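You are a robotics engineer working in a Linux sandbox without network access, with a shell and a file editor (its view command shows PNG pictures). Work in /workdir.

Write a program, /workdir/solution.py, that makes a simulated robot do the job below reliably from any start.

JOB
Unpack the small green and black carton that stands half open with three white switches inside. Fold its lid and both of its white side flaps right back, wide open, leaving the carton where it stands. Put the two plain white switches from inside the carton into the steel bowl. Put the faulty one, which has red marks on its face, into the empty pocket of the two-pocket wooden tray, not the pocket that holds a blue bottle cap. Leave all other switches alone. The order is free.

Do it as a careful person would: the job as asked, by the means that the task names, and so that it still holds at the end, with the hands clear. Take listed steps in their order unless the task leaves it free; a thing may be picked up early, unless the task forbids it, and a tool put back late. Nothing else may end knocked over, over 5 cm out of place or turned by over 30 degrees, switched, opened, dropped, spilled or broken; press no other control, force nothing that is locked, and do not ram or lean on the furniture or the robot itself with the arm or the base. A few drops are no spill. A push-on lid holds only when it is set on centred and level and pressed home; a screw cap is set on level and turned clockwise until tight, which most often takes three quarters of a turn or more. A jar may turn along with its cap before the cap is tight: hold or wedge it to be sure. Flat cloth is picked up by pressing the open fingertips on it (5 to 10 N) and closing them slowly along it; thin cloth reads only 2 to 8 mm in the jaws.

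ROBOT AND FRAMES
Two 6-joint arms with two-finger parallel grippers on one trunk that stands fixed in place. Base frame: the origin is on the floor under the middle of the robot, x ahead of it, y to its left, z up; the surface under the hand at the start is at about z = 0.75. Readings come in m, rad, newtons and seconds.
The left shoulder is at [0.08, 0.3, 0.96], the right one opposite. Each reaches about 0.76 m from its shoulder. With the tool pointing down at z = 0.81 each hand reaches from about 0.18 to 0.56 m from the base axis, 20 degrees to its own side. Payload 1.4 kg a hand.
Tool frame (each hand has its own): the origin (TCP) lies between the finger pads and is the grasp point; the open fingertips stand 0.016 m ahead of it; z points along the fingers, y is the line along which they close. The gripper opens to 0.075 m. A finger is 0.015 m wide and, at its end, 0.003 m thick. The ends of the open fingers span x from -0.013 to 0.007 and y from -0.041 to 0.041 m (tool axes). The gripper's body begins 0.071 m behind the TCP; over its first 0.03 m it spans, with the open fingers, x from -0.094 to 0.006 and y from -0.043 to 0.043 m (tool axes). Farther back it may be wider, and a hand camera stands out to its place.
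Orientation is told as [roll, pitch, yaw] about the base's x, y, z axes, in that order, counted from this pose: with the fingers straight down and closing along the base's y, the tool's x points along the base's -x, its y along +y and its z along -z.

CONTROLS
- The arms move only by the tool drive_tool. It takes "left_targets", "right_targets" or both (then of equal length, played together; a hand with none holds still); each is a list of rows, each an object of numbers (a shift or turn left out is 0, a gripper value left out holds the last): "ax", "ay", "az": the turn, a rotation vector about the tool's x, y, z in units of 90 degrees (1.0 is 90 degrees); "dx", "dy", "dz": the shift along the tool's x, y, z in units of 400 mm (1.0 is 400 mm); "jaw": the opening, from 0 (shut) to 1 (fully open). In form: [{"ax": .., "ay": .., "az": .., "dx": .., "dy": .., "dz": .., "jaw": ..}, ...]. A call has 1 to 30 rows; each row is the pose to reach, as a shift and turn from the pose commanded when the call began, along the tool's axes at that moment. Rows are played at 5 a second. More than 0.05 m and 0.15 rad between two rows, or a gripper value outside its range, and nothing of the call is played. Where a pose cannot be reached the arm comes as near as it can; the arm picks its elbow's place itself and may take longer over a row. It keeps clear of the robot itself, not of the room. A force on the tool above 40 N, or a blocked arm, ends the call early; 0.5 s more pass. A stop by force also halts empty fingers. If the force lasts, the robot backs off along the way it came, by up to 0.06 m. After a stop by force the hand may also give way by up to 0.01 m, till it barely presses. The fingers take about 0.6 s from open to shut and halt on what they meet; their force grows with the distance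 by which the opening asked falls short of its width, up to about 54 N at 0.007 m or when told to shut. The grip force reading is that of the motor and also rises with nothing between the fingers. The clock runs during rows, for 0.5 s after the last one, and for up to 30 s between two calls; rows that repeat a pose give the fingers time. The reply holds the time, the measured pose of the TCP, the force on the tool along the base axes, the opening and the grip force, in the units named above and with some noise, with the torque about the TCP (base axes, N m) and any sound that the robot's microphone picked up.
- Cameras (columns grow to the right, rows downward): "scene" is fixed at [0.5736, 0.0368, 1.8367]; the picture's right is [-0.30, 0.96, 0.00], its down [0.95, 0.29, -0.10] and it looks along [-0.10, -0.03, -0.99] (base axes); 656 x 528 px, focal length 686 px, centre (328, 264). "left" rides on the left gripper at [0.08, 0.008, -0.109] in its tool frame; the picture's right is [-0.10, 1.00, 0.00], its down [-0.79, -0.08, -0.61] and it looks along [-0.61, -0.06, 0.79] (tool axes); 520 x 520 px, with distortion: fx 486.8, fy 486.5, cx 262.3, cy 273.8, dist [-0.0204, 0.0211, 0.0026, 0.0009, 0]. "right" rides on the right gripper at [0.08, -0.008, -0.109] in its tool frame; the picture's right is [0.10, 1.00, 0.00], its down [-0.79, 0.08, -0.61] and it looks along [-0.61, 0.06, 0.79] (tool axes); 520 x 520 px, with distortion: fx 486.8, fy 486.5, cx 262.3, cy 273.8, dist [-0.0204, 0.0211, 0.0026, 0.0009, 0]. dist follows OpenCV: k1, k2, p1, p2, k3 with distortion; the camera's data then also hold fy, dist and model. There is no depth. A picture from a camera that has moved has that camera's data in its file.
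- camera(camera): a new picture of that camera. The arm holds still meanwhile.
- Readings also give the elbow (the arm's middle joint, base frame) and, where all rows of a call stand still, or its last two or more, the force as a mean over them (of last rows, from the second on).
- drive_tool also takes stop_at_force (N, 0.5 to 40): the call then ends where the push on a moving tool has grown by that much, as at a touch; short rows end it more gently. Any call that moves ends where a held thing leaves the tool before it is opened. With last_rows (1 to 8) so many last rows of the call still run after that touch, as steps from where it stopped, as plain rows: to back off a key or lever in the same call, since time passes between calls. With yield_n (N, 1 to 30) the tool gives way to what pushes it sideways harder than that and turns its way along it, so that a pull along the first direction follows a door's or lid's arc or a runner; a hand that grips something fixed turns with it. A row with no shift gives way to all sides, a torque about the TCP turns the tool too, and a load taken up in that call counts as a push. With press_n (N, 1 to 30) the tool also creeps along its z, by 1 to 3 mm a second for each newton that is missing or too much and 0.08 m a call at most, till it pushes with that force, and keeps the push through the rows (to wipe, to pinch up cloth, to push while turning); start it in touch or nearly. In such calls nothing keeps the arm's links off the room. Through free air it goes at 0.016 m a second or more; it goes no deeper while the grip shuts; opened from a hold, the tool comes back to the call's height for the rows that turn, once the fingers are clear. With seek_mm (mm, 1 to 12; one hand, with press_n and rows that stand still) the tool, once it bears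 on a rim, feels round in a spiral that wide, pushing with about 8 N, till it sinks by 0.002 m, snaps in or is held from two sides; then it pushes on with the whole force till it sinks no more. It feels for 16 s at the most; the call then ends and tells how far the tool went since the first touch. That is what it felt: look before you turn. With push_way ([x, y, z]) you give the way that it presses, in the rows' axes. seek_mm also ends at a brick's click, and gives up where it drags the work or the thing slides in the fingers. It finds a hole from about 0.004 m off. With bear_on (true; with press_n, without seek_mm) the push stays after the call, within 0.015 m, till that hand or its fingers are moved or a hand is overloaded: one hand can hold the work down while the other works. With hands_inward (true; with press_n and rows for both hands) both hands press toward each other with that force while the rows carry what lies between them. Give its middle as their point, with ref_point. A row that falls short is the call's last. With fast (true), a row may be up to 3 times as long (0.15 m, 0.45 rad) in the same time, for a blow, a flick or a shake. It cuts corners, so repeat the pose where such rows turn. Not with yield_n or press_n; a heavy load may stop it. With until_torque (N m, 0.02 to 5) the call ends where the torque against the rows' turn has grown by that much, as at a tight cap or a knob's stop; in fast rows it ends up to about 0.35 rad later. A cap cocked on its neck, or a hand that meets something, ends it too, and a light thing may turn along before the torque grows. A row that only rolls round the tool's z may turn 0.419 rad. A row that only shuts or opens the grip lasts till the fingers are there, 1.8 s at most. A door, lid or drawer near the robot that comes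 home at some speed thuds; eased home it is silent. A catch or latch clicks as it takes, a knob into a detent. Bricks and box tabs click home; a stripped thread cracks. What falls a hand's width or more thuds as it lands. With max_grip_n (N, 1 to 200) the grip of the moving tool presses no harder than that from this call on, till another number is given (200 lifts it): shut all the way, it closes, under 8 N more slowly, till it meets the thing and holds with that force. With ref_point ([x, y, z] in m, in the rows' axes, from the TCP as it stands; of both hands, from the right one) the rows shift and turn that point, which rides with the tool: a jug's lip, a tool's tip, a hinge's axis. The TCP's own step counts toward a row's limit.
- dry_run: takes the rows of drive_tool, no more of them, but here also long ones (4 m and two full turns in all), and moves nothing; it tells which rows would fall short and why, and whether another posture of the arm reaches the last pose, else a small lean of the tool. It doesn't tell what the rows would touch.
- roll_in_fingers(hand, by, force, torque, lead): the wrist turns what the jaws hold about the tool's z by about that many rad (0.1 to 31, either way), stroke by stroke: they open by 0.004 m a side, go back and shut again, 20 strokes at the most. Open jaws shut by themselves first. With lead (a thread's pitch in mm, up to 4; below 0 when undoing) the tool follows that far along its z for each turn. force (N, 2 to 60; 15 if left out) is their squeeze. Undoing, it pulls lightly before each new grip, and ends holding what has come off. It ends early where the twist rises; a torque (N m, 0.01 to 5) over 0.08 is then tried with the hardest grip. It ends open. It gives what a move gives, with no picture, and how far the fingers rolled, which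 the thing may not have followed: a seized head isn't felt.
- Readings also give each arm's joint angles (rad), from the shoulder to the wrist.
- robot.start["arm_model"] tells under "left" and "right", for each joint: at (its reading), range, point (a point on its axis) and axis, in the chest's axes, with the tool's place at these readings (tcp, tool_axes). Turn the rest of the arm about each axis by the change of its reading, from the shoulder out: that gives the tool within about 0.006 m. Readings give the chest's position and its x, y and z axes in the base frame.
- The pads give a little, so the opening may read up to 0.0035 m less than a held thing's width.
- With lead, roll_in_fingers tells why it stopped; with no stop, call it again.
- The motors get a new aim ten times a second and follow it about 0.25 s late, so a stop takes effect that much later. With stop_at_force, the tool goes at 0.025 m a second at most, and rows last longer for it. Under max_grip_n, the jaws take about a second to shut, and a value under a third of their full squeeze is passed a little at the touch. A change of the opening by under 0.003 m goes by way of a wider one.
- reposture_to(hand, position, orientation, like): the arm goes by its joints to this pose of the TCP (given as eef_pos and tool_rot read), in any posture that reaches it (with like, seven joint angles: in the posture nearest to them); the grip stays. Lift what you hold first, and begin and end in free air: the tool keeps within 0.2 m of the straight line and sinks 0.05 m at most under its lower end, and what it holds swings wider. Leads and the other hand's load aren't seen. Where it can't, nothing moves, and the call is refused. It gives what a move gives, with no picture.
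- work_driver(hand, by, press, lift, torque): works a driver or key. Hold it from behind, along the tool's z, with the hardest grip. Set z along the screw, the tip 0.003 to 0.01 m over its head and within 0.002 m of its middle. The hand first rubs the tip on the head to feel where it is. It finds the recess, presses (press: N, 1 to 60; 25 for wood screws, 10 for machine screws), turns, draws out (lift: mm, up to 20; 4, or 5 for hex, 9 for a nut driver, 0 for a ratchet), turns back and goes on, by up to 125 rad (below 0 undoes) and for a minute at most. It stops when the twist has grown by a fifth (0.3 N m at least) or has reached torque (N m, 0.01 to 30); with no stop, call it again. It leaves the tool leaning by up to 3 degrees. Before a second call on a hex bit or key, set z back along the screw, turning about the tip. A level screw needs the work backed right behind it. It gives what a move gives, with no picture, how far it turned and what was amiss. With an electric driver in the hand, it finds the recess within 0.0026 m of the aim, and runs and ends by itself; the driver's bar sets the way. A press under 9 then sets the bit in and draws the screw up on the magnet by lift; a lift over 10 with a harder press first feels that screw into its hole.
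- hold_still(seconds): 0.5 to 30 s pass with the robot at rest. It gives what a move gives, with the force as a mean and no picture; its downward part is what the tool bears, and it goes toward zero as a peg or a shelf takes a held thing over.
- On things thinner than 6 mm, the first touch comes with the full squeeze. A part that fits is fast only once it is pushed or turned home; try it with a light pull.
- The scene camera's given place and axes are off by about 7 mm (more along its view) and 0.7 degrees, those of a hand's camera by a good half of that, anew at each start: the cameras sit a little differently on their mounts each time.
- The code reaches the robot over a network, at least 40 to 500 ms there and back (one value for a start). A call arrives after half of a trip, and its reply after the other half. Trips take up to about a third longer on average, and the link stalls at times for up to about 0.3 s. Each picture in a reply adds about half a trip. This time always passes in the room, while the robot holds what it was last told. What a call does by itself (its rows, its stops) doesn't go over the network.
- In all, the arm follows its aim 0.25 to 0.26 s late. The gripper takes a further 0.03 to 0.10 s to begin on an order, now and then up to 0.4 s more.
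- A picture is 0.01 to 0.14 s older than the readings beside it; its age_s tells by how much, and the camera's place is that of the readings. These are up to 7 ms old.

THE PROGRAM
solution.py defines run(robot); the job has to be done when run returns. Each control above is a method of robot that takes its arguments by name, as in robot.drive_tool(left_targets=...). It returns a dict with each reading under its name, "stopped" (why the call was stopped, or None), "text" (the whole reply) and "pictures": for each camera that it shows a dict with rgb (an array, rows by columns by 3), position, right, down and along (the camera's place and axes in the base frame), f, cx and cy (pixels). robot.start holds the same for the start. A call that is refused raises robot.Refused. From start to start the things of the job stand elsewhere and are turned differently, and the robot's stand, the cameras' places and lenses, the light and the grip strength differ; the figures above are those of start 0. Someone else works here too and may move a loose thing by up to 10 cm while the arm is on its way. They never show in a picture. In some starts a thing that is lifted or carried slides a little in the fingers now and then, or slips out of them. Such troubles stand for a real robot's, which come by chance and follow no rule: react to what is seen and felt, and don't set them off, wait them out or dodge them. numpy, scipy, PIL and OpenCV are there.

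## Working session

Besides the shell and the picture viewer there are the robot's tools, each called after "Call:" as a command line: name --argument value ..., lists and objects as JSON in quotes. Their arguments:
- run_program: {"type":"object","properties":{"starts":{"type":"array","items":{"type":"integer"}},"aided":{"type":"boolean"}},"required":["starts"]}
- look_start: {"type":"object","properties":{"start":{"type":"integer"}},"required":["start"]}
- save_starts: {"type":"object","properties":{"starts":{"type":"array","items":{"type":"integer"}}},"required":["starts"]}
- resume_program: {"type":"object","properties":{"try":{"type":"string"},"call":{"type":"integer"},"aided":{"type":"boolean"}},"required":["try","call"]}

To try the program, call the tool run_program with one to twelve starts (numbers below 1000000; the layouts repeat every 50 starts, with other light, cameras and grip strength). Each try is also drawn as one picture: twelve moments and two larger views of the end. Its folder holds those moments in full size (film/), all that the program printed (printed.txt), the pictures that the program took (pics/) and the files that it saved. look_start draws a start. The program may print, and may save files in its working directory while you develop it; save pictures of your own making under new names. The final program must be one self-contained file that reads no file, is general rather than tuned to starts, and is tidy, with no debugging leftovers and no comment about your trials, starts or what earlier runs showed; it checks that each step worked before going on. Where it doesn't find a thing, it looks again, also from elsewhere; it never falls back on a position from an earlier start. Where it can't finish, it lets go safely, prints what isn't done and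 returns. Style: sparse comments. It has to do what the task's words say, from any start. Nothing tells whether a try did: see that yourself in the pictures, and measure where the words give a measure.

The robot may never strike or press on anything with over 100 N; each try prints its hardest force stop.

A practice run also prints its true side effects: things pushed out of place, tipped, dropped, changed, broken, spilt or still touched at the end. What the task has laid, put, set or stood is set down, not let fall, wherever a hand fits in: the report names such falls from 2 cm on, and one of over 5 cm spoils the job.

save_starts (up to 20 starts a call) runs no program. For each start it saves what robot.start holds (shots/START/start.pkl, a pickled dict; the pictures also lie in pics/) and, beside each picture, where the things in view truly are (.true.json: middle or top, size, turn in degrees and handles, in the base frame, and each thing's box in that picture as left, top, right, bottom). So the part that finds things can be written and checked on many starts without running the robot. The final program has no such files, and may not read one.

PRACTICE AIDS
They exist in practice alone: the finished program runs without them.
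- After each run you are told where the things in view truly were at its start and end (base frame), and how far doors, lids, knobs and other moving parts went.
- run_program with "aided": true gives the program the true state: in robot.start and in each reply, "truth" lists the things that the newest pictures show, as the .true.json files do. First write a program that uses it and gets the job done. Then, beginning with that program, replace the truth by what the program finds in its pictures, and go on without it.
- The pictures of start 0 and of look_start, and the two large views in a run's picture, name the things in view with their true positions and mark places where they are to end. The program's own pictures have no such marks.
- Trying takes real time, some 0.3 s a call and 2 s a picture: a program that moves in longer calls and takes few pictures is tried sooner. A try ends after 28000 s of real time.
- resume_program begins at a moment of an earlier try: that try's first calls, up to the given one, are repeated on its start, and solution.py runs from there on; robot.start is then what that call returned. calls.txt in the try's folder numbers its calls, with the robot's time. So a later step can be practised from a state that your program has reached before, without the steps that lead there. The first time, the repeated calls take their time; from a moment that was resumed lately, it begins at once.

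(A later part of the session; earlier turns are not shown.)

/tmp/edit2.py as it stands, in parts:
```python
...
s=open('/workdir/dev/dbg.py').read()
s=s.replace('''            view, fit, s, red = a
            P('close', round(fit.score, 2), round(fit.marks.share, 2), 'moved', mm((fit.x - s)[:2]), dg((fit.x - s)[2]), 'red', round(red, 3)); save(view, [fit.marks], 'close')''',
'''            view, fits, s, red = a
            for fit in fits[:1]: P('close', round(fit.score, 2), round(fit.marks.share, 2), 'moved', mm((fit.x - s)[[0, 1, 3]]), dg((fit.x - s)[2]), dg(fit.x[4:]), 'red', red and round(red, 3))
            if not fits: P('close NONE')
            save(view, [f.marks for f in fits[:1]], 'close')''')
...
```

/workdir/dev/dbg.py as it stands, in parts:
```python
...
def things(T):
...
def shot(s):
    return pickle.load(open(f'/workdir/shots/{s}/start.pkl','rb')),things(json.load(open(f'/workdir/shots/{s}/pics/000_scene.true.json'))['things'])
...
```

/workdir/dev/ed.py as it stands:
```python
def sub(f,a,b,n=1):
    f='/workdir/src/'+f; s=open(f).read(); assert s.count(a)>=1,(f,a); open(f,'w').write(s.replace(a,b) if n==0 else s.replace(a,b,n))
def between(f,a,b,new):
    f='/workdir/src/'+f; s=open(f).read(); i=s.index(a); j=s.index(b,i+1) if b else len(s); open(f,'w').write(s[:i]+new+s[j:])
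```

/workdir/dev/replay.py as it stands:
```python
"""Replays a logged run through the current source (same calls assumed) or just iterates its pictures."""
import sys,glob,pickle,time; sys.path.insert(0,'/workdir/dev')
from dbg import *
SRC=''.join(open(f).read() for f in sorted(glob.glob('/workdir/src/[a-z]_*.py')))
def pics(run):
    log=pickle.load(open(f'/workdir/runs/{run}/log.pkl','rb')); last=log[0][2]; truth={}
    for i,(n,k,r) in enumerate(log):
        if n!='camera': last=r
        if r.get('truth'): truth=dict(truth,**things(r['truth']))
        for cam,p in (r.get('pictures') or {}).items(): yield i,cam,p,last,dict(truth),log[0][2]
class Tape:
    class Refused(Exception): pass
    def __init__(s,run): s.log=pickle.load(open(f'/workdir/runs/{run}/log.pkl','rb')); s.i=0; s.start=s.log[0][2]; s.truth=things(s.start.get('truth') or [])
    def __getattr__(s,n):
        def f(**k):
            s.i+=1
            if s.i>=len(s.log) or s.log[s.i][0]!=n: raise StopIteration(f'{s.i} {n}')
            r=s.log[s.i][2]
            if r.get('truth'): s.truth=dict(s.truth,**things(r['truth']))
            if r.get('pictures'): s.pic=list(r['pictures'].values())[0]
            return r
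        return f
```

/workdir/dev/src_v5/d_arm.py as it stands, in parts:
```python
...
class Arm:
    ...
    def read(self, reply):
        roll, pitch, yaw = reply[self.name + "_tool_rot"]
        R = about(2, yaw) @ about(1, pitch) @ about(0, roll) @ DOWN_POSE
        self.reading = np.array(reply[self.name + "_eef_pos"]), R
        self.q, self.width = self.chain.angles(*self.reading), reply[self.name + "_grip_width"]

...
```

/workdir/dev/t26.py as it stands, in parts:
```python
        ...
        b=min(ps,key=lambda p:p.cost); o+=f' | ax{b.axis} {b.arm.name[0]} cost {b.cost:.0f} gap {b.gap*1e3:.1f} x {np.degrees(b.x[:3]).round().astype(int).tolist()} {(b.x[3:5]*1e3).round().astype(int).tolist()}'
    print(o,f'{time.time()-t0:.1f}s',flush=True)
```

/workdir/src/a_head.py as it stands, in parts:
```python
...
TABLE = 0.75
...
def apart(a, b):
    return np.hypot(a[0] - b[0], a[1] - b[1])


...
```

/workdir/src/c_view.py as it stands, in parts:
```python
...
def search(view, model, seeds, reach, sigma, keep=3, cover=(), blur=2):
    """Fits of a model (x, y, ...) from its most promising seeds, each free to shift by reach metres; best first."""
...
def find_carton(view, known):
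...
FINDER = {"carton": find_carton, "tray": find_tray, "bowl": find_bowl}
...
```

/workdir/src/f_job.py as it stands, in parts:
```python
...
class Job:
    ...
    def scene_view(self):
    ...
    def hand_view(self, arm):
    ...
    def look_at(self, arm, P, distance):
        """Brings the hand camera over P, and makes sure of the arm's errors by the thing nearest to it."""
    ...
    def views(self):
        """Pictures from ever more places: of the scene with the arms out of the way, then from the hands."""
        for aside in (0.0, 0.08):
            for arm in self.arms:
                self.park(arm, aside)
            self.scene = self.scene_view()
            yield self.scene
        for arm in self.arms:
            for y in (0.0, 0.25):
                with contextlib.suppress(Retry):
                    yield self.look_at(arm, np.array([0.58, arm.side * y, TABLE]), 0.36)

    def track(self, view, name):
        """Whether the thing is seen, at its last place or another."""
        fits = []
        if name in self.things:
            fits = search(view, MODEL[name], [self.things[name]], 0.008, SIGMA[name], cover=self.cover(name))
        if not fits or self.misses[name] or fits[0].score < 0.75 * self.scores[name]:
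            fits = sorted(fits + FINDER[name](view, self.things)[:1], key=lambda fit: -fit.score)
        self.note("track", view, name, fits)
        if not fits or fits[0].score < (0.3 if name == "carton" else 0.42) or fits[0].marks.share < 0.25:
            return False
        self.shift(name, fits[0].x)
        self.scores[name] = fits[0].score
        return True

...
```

View /workdir/view/m.png

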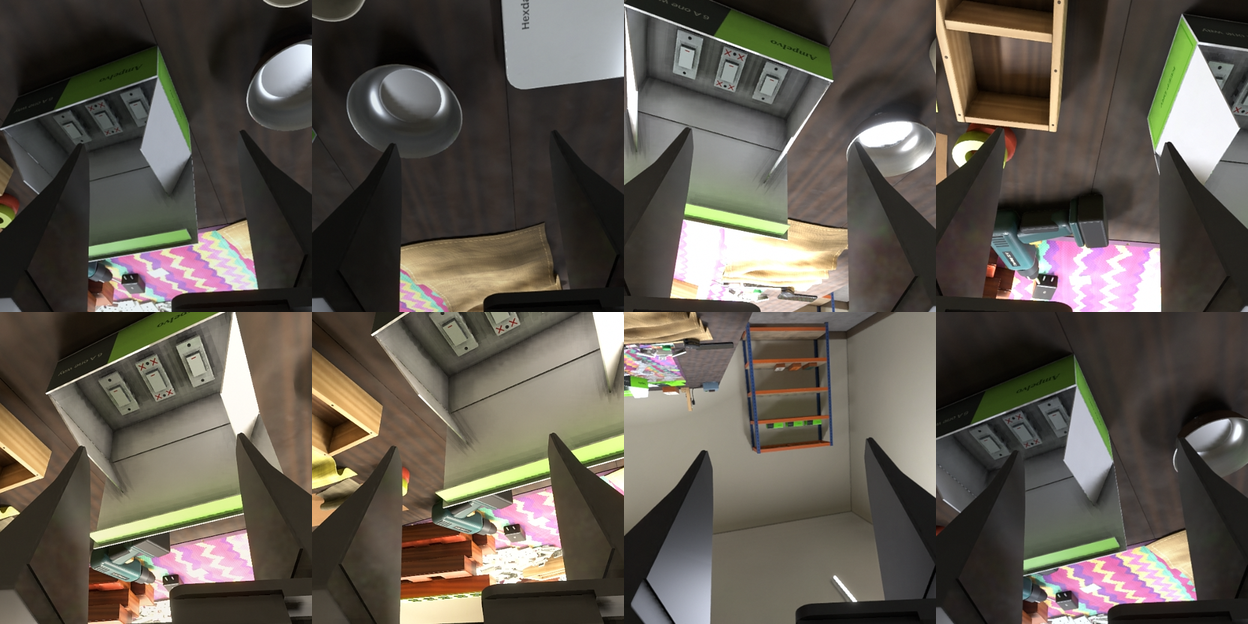

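```bash
cd /workdir; (python3 dev/t20.py $(seq 0 49) $(seq 5000 5024) > /tmp/a.txt & python3 dev/t20.py $(seq 5025 5099) > /tmp/b.txt; wait); cat /tmp/a.txt /tmp/b.txt > dev/t20_all.txt; python3 - <<'E'
import re,numpy as np
t=open('dev/t20_all.txt').read().splitlines(); print(len(t))
for k in ('carton','tray','bowl'):
    r=[(float(m[1]),float(m[2]),float(m[3]),l.split()[0],bool(m[4])) for l in t for m in [re.search(k+r' ([\d.]+)/([\d.]+) alt ([\d.]+) \[[^\]]*\]( BAD)?',l)] if m]
    print(k,'none',len(t)-len(r),'bad',[x for x in r if x[4]],'lowest',[x[:4] for x in sorted(x for x in r if not x[4])[:7]],'alt',sorted(x[2] for x in r)[-5:])
E
```

```text
150
carton none 0 bad [] lowest [(0.48, 0.77, 0.0, '22'), (0.5, 0.82, 0.0, '5073'), (0.52, 0.74, 0.0, '5039'), (0.53, 0.79, 0.0, '5010'), (0.53, 0.83, 0.0, '5091'), (0.54, 0.82, 0.0, '5030'), (0.56, 0.82, 0.0, '5011')] alt [0.57, 0.59, 0.59, 0.62, 0.66]
tray none 34 bad [(0.62, 0.58, 0.0, '5010', True)] lowest [(0.54, 0.63, 0.0, '5088'), (0.62, 0.55, 0.0, '5016'), (0.63, 0.7, 0.0, '5040'), (0.64, 0.69, 0.0, '5045'), (0.66, 0.67, 0.0, '5093'), (0.66, 0.7, 0.0, '5009'), (0.67, 0.52, 0.0, '32')] alt [0.0, 0.0, 0.0, 0.0, 0.0]
bowl none 0 bad [] lowest [(0.53, 1.0, 0.0, '5064'), (0.59, 1.0, 0.0, '43'), (0.59, 1.0, 0.0, '5009'), (0.62, 1.0, 0.0, '5083'), (0.62, 1.0, 0.0, '5099'), (0.62, 1.0, 0.29, '5086'), (0.62, 1.0, 0.35, '5012')] alt [0.49, 0.5, 0.5, 0.54, 0.62]
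```

```bash
cd /workdir; grep -E "bowl [0-9.]+/[0-9.]+ alt 0\.(4[5-9]|[56])" dev/t20_all.txt | sed -E 's/\| cups.*//' ; grep -E "carton [0-9.]+/[0-9.]+ alt 0\.[4-7]" dev/t20_all.txt | sed -E 's/\| tray.*//' | head; cat > dev/t27.py <<'E'
import sys; sys.path.insert(0,'dev')
from replay import *
exec(SRC)
class Rb:
    def __init__(s,d): s.start=d
    def camera(s,camera): return s.start
for n in map(int,sys.argv[2:]):
    d,T=shot(n); job=Job(Rb(d)); V=job.scene_view(); k=sys.argv[1]
    print(n,[(round(float(f.score),2),round(float(f.marks.share),2),((f.x-T['carton'][:len(f.x)])[:2]*1e3).round().tolist(),round(np.degrees(f.x[2]))) for f in FINDER[k](V,{})])
E
python3 dev/t27.py bowl $(grep -E "bowl [0-9.]+/[0-9.]+ alt 0\.(4[5-9]|[56])" dev/t20_all.txt | cut -d' ' -f1); python3 dev/t27.py carton $(grep -E "carton [0-9.]+/[0-9.]+ alt 0\.[4-7]" dev/t20_all.txt | cut -d' ' -f1)
```

```text
11 med  81 | carton 0.71/0.72 alt 0.00 [ 10 -10] | tray 0.92/0.74 alt 0.00 [2 0] | bowl 0.97/1.00 alt 0.46 [ 0 -2] 
29 med  59 | carton 0.59/0.82 alt 0.00 [-6  4] | tray NONE | bowl 0.84/1.00 alt 0.45 [1 0] 
40 med  61 | carton 0.75/0.86 alt 0.00 [ -1 -14] | tray NONE | bowl 0.78/1.00 alt 0.62 [-2 -1] 
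49 med  68 | carton 0.80/0.84 alt 0.00 [6 2] | tray NONE | bowl 1.00/1.00 alt 0.45 [-1 -2] 
5007 med  89 | carton 0.75/0.71 alt 0.00 [7 0] | tray 0.91/0.68 alt 0.00 [ 4 -2] | bowl 0.89/1.00 alt 0.50 [-3  2] 
5029 med  58 | carton 0.76/0.79 alt 0.00 [-5 -6] | tray 0.77/0.81 alt 0.00 [ 1 -1] | bowl 0.81/1.00 alt 0.48 [-3  0] 
5035 med  77 | carton 0.77/0.79 alt 0.00 [ 1 26] | tray NONE | bowl 0.69/1.00 alt 0.50 [2 0] 
5046 med  64 | carton 0.74/0.84 alt 0.00 [-8  1] | tray 0.89/0.68 alt 0.00 [-4  2] | bowl 1.00/1.00 alt 0.47 [ 2 -2] 
5070 med  75 | carton 0.78/0.83 alt 0.00 [6 0] | tray NONE | bowl 0.97/1.00 alt 0.49 [1 0] 
5071 med  70 | carton 0.71/0.77 alt 0.62 [-1  1] | tray 0.84/0.61 alt 0.00 [-2 -2] | bowl 0.70/0.84 alt 0.47 [1 0] 
5078 med  59 | carton 0.59/0.82 alt 0.00 [10 -8] | tray NONE | bowl 0.84/1.00 alt 0.54 [1 6] 
19 med  83 | carton 0.70/0.77 alt 0.51 [  5 -10] 
20 med  72 | carton 0.69/0.78 alt 0.51 [2 6] 
5002 med  72 | carton 0.73/0.78 alt 0.53 [ 4 -6] 
5004 med  66 | carton 0.61/0.76 alt 0.51 [-10  -7] 
5043 med  65 | carton 0.80/0.77 alt 0.59 [-1 -3] 
5048 med  76 | carton 0.80/0.76 alt 0.57 [-10  11] 
5066 med  74 | carton 0.68/0.77 alt 0.54 [-1 -1] 
5071 med  70 | carton 0.71/0.77 alt 0.62 [-1  1] 
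5081 med  79 | carton 0.75/0.77 alt 0.66 [-5  3] 
5090 med  71 | carton 0.80/0.77 alt 0.59 [ 2 -6] 
11 [(0.97, 1.0, [41.0, 206.0], 0), (0.91, 1.0, [41.0, 206.0], 0), (0.46, 1.0, [4.0, -33.0], 0)]
29 [(0.84, 1.0, [112.0, 307.0], 0), (0.84, 1.0, [112.0, 307.0], 0), (0.45, 1.0, [-27.0, 21.0], 0)]
40 [(0.78, 1.0, [60.0, 182.0], 0), (0.78, 1.0, [60.0, 182.0], 0), (0.62, 1.0, [-13.0, -48.0], 0), (0.46, 1.0, [-16.0, -53.0], 0)]
49 [(1.0, 1.0, [128.0, 276.0], 0), (1.0, 1.0, [128.0, 276.0], 0), (0.45, 1.0, [-1.0, 4.0], 0)]
5007 [(0.89, 1.0, [83.0, 237.0], 0), (0.88, 1.0, [83.0, 237.0], 0), (0.5, 1.0, [1.0, 22.0], 0), (0.5, 1.0, [1.0, 22.0], 0)]
5029 [(0.81, 1.0, [109.0, 296.0], 0), (0.81, 1.0, [109.0, 297.0], 0), (0.48, 1.0, [-15.0, 15.0], 0), (0.31, 1.0, [-2.0, -16.0], 0)]
5035 [(0.69, 1.0, [82.0, 268.0], 0), (0.59, 1.0, [82.0, 268.0], 0), (0.5, 1.0, [-8.0, 16.0], 0), (0.41, 1.0, [-9.0, -46.0], 0)]
5046 [(1.0, 1.0, [142.0, 307.0], 0), (1.0, 1.0, [142.0, 307.0], 0), (0.47, 1.0, [-18.0, 1.0], 0)]
5070 [(0.97, 1.0, [145.0, 335.0], 0), (0.43, 1.0, [-11.0, -23.0], 0), (0.49, 1.0, [3.0, -45.0], 0)]
5071 [(0.7, 0.84, [6.0, 200.0], 0), (0.7, 0.84, [6.0, 200.0], 0), (0.47, 1.0, [-12.0, 17.0], 0)]
5078 [(0.84, 1.0, [85.0, 193.0], 0), (0.81, 1.0, [85.0, 193.0], 0), (0.54, 1.0, [-11.0, 16.0], 0)]
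19 [(0.7, 0.77, [5.0, -10.0], 0), (0.69, 0.77, [5.0, -10.0], 0), (0.51, 0.78, [5.0, 3.0], 0)]
20 [(0.69, 0.78, [2.0, 6.0], 0), (0.69, 0.78, [2.0, 6.0], 0), (0.51, 0.77, [2.0, 22.0], 0)]
5002 [(0.73, 0.78, [4.0, -6.0], 0), (0.71, 0.78, [4.0, -6.0], 0), (0.53, 0.77, [5.0, -27.0], 0)]
5004 [(0.61, 0.76, [-10.0, -7.0], 0), (0.55, 0.75, [-10.0, -6.0], 0), (0.51, 0.75, [-10.0, 3.0], 0)]
5043 [(0.8, 0.77, [-1.0, -3.0], -1), (0.79, 0.77, [-1.0, -3.0], -1), (0.59, 0.77, [-1.0, 20.0], -1)]
5048 [(0.8, 0.76, [-10.0, 11.0], -1), (0.77, 0.76, [-10.0, 11.0], -1), (0.57, 0.76, [-10.0, -2.0], -1)]
5066 [(0.68, 0.77, [-1.0, -1.0], 0), (0.66, 0.77, [-1.0, -1.0], 0), (0.54, 0.76, [-1.0, 13.0], 0)]
5071 [(0.71, 0.77, [-1.0, 1.0], 0), (0.69, 0.77, [-1.0, 1.0], 0), (0.62, 0.77, [-1.0, 12.0], 0)]
5081 [(0.75, 0.77, [-5.0, 3.0], 0), (0.75, 0.77, [-5.0, 3.0], 0), (0.66, 0.78, [-5.0, 16.0], 0)]
5090 [(0.8, 0.77, [2.0, -6.0], 0), (0.78, 0.77, [2.0, -6.0], 0), (0.59, 0.77, [2.0, 16.0], 0)]
5093 [(0.58, 0.71, [11.0, 1.0], 0), (0.56, 0.71, [11.0, 1.0], 0), (0.47, 0.71, [10.0, 26.0], 0)]
```

```bash
cd /workdir; python3 - <<'E'
import sys; sys.path.insert(0,'dev')
from ed import *
sub('f_job.py','''            fits = sorted(fits + FINDER[name](view, self.things)[:1], key=lambda fit: -fit.score)
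''','''            others = [s for other, s in self.things.items() if other != name]
            found = [fit for fit in FINDER[name](view, self.things) if fit.score > 0.42 and all(apart(fit.x, s) > 0.1 for s in others)]
            fits = sorted(fits + found[:1], key=lambda fit: -fit.score)
''')
sub('f_job.py','''            for y in (0.0, 0.25):
                with contextlib.suppress(Retry):
                    yield self.look_at(arm, np.array([0.58, arm.side * y, TABLE]), 0.36)
''','''            for x, y in ((0.58, 0.0), (0.45, 0.0), (0.45, 0.28), (0.62, 0.25)):
                with contextlib.suppress(Retry):
                    yield self.look_at(arm, np.array([x, arm.side * y, TABLE]), 0.36)
''')
E
cat > dev/t28.py <<'E'
"""Finding the carton in an arm's first hand picture, with nothing known."""
import sys; sys.path.insert(0,'dev')
from replay import *
exec(SRC)
for rn in sys.argv[1:]:
    rn=rn.replace('runs/',''); tape=Tape(rn); job=Job(tape); c=shot(int(rn.split('start')[1])%50)[1]['carton']; n_scene=0
    for i,cam,p,last,truth,start in pics(rn):
        n_scene+=cam=='scene' and i>0
        if cam!='scene' and n_scene:
            arm=getattr(job,cam); arm.read(last); job.robot=type('R',(),{'camera':lambda s,camera:{'pictures':{cam:p}}})(); V=job.hand_view(arm); t0=time.time()
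            F=find_carton(V,{}); print(rn,i,[(round(float(f.score),2),round(float(f.marks.share),2),((f.x-c)[:2]*1e3).round().tolist(),round(np.degrees(f.x[2]))) for f in F],f'{time.time()-t0:.1f}s'); break
E
python3 dev/t28.py runs/032* runs/030_start35[2-9]
```

```text
032_start5010 13 [(0.34, 0.47, [142.0, -22.0], 183), (0.2, 0.21, [-146.0, -26.0], 176), (0.14, 0.24, [-145.0, 57.0], 178)] 5.6s
032_start5012 7 [(0.49, 0.65, [-1.0, 0.0], 2), (0.33, 0.58, [-2.0, 38.0], 2), (0.28, 0.46, [101.0, 1.0], 183)] 3.7s
032_start5014 11 [(0.5, 0.5, [157.0, -23.0], 178), (0.43, 0.5, [156.0, -19.0], 181), (0.26, 0.24, [-136.0, -6.0], 176)] 6.5s
032_start5015 11 [(0.37, 0.41, [111.0, -11.0], 182), (0.34, 0.46, [110.0, 16.0], 182), (0.22, 0.4, [119.0, -13.0], 176)] 2.5s
030_start352 7 [(0.38, 0.1, [-154.0, 16.0], 179), (0.24, 0.07, [-170.0, 116.0], 97), (0.13, 0.09, [-166.0, 120.0], 89)] 5.6s
030_start353 7 [(0.48, 0.56, [142.0, -21.0], 175), (0.45, 0.16, [-153.0, 43.0], 177), (0.33, 0.53, [138.0, -29.0], 168)] 5.3s
030_start355 7 [(0.56, 0.69, [-9.0, 2.0], -1), (0.46, 0.08, [-160.0, 17.0], 178), (0.23, 0.07, [-173.0, 121.0], 95)] 7.1s
030_start356 7 [(0.42, 0.68, [-2.0, 12.0], 0), (0.35, 0.09, [-159.0, 14.0], 180), (0.28, 0.1, [-196.0, 114.0], 0)] 6.5s
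030_start358 7 [(0.47, 0.12, [-154.0, 19.0], 180), (0.45, 0.55, [115.0, -0.0], 182), (0.29, 0.54, [108.0, -5.0], 177)] 5.9s
030_start359 7 [(0.48, 0.11, [-142.0, 15.0], 185), (0.14, 0.27, [-158.0, 13.0], 269), (0.1, 0.12, [-138.0, 3.0], 176)] 5.2s
```

```bash
cd /workdir && wc -l src/*.py && cat dev/build.sh dev/final.sh
```

```text
   72 src/a_head.py
  164 src/b_models.py
  324 src/c_view.py
  161 src/d_arm.py
  244 src/e_plan.py
  536 src/f_job.py
 1501 total
#!/bin/bash
# build.sh [tail]: concatenates src parts (+ optional dev tail) into solution.py
cd /workdir
cat src/[a-z]_*.py $1 > solution.py
python3 -m py_compile solution.py && wc -l solution.py
#!/bin/bash
# final.sh: builds the clean solution.py (development hooks stripped)
cd /workdir
cat src/[a-z]_*.py | python3 -c "
import sys,re
s=sys.stdin.read()
s=re.sub(r'    def note\(self, \*what\):\n        pass\n\n','',s)
s=''.join(l for l in s.splitlines(True) if not re.match(r'\s*(self\.note\(|plan\.info =)',l))
open('solution.py','w').write(s.rstrip()+'\n')"
python3 -m py_compile solution.py && wc -l solution.py && ! grep -nE "note|\.info\b" solution.py
```

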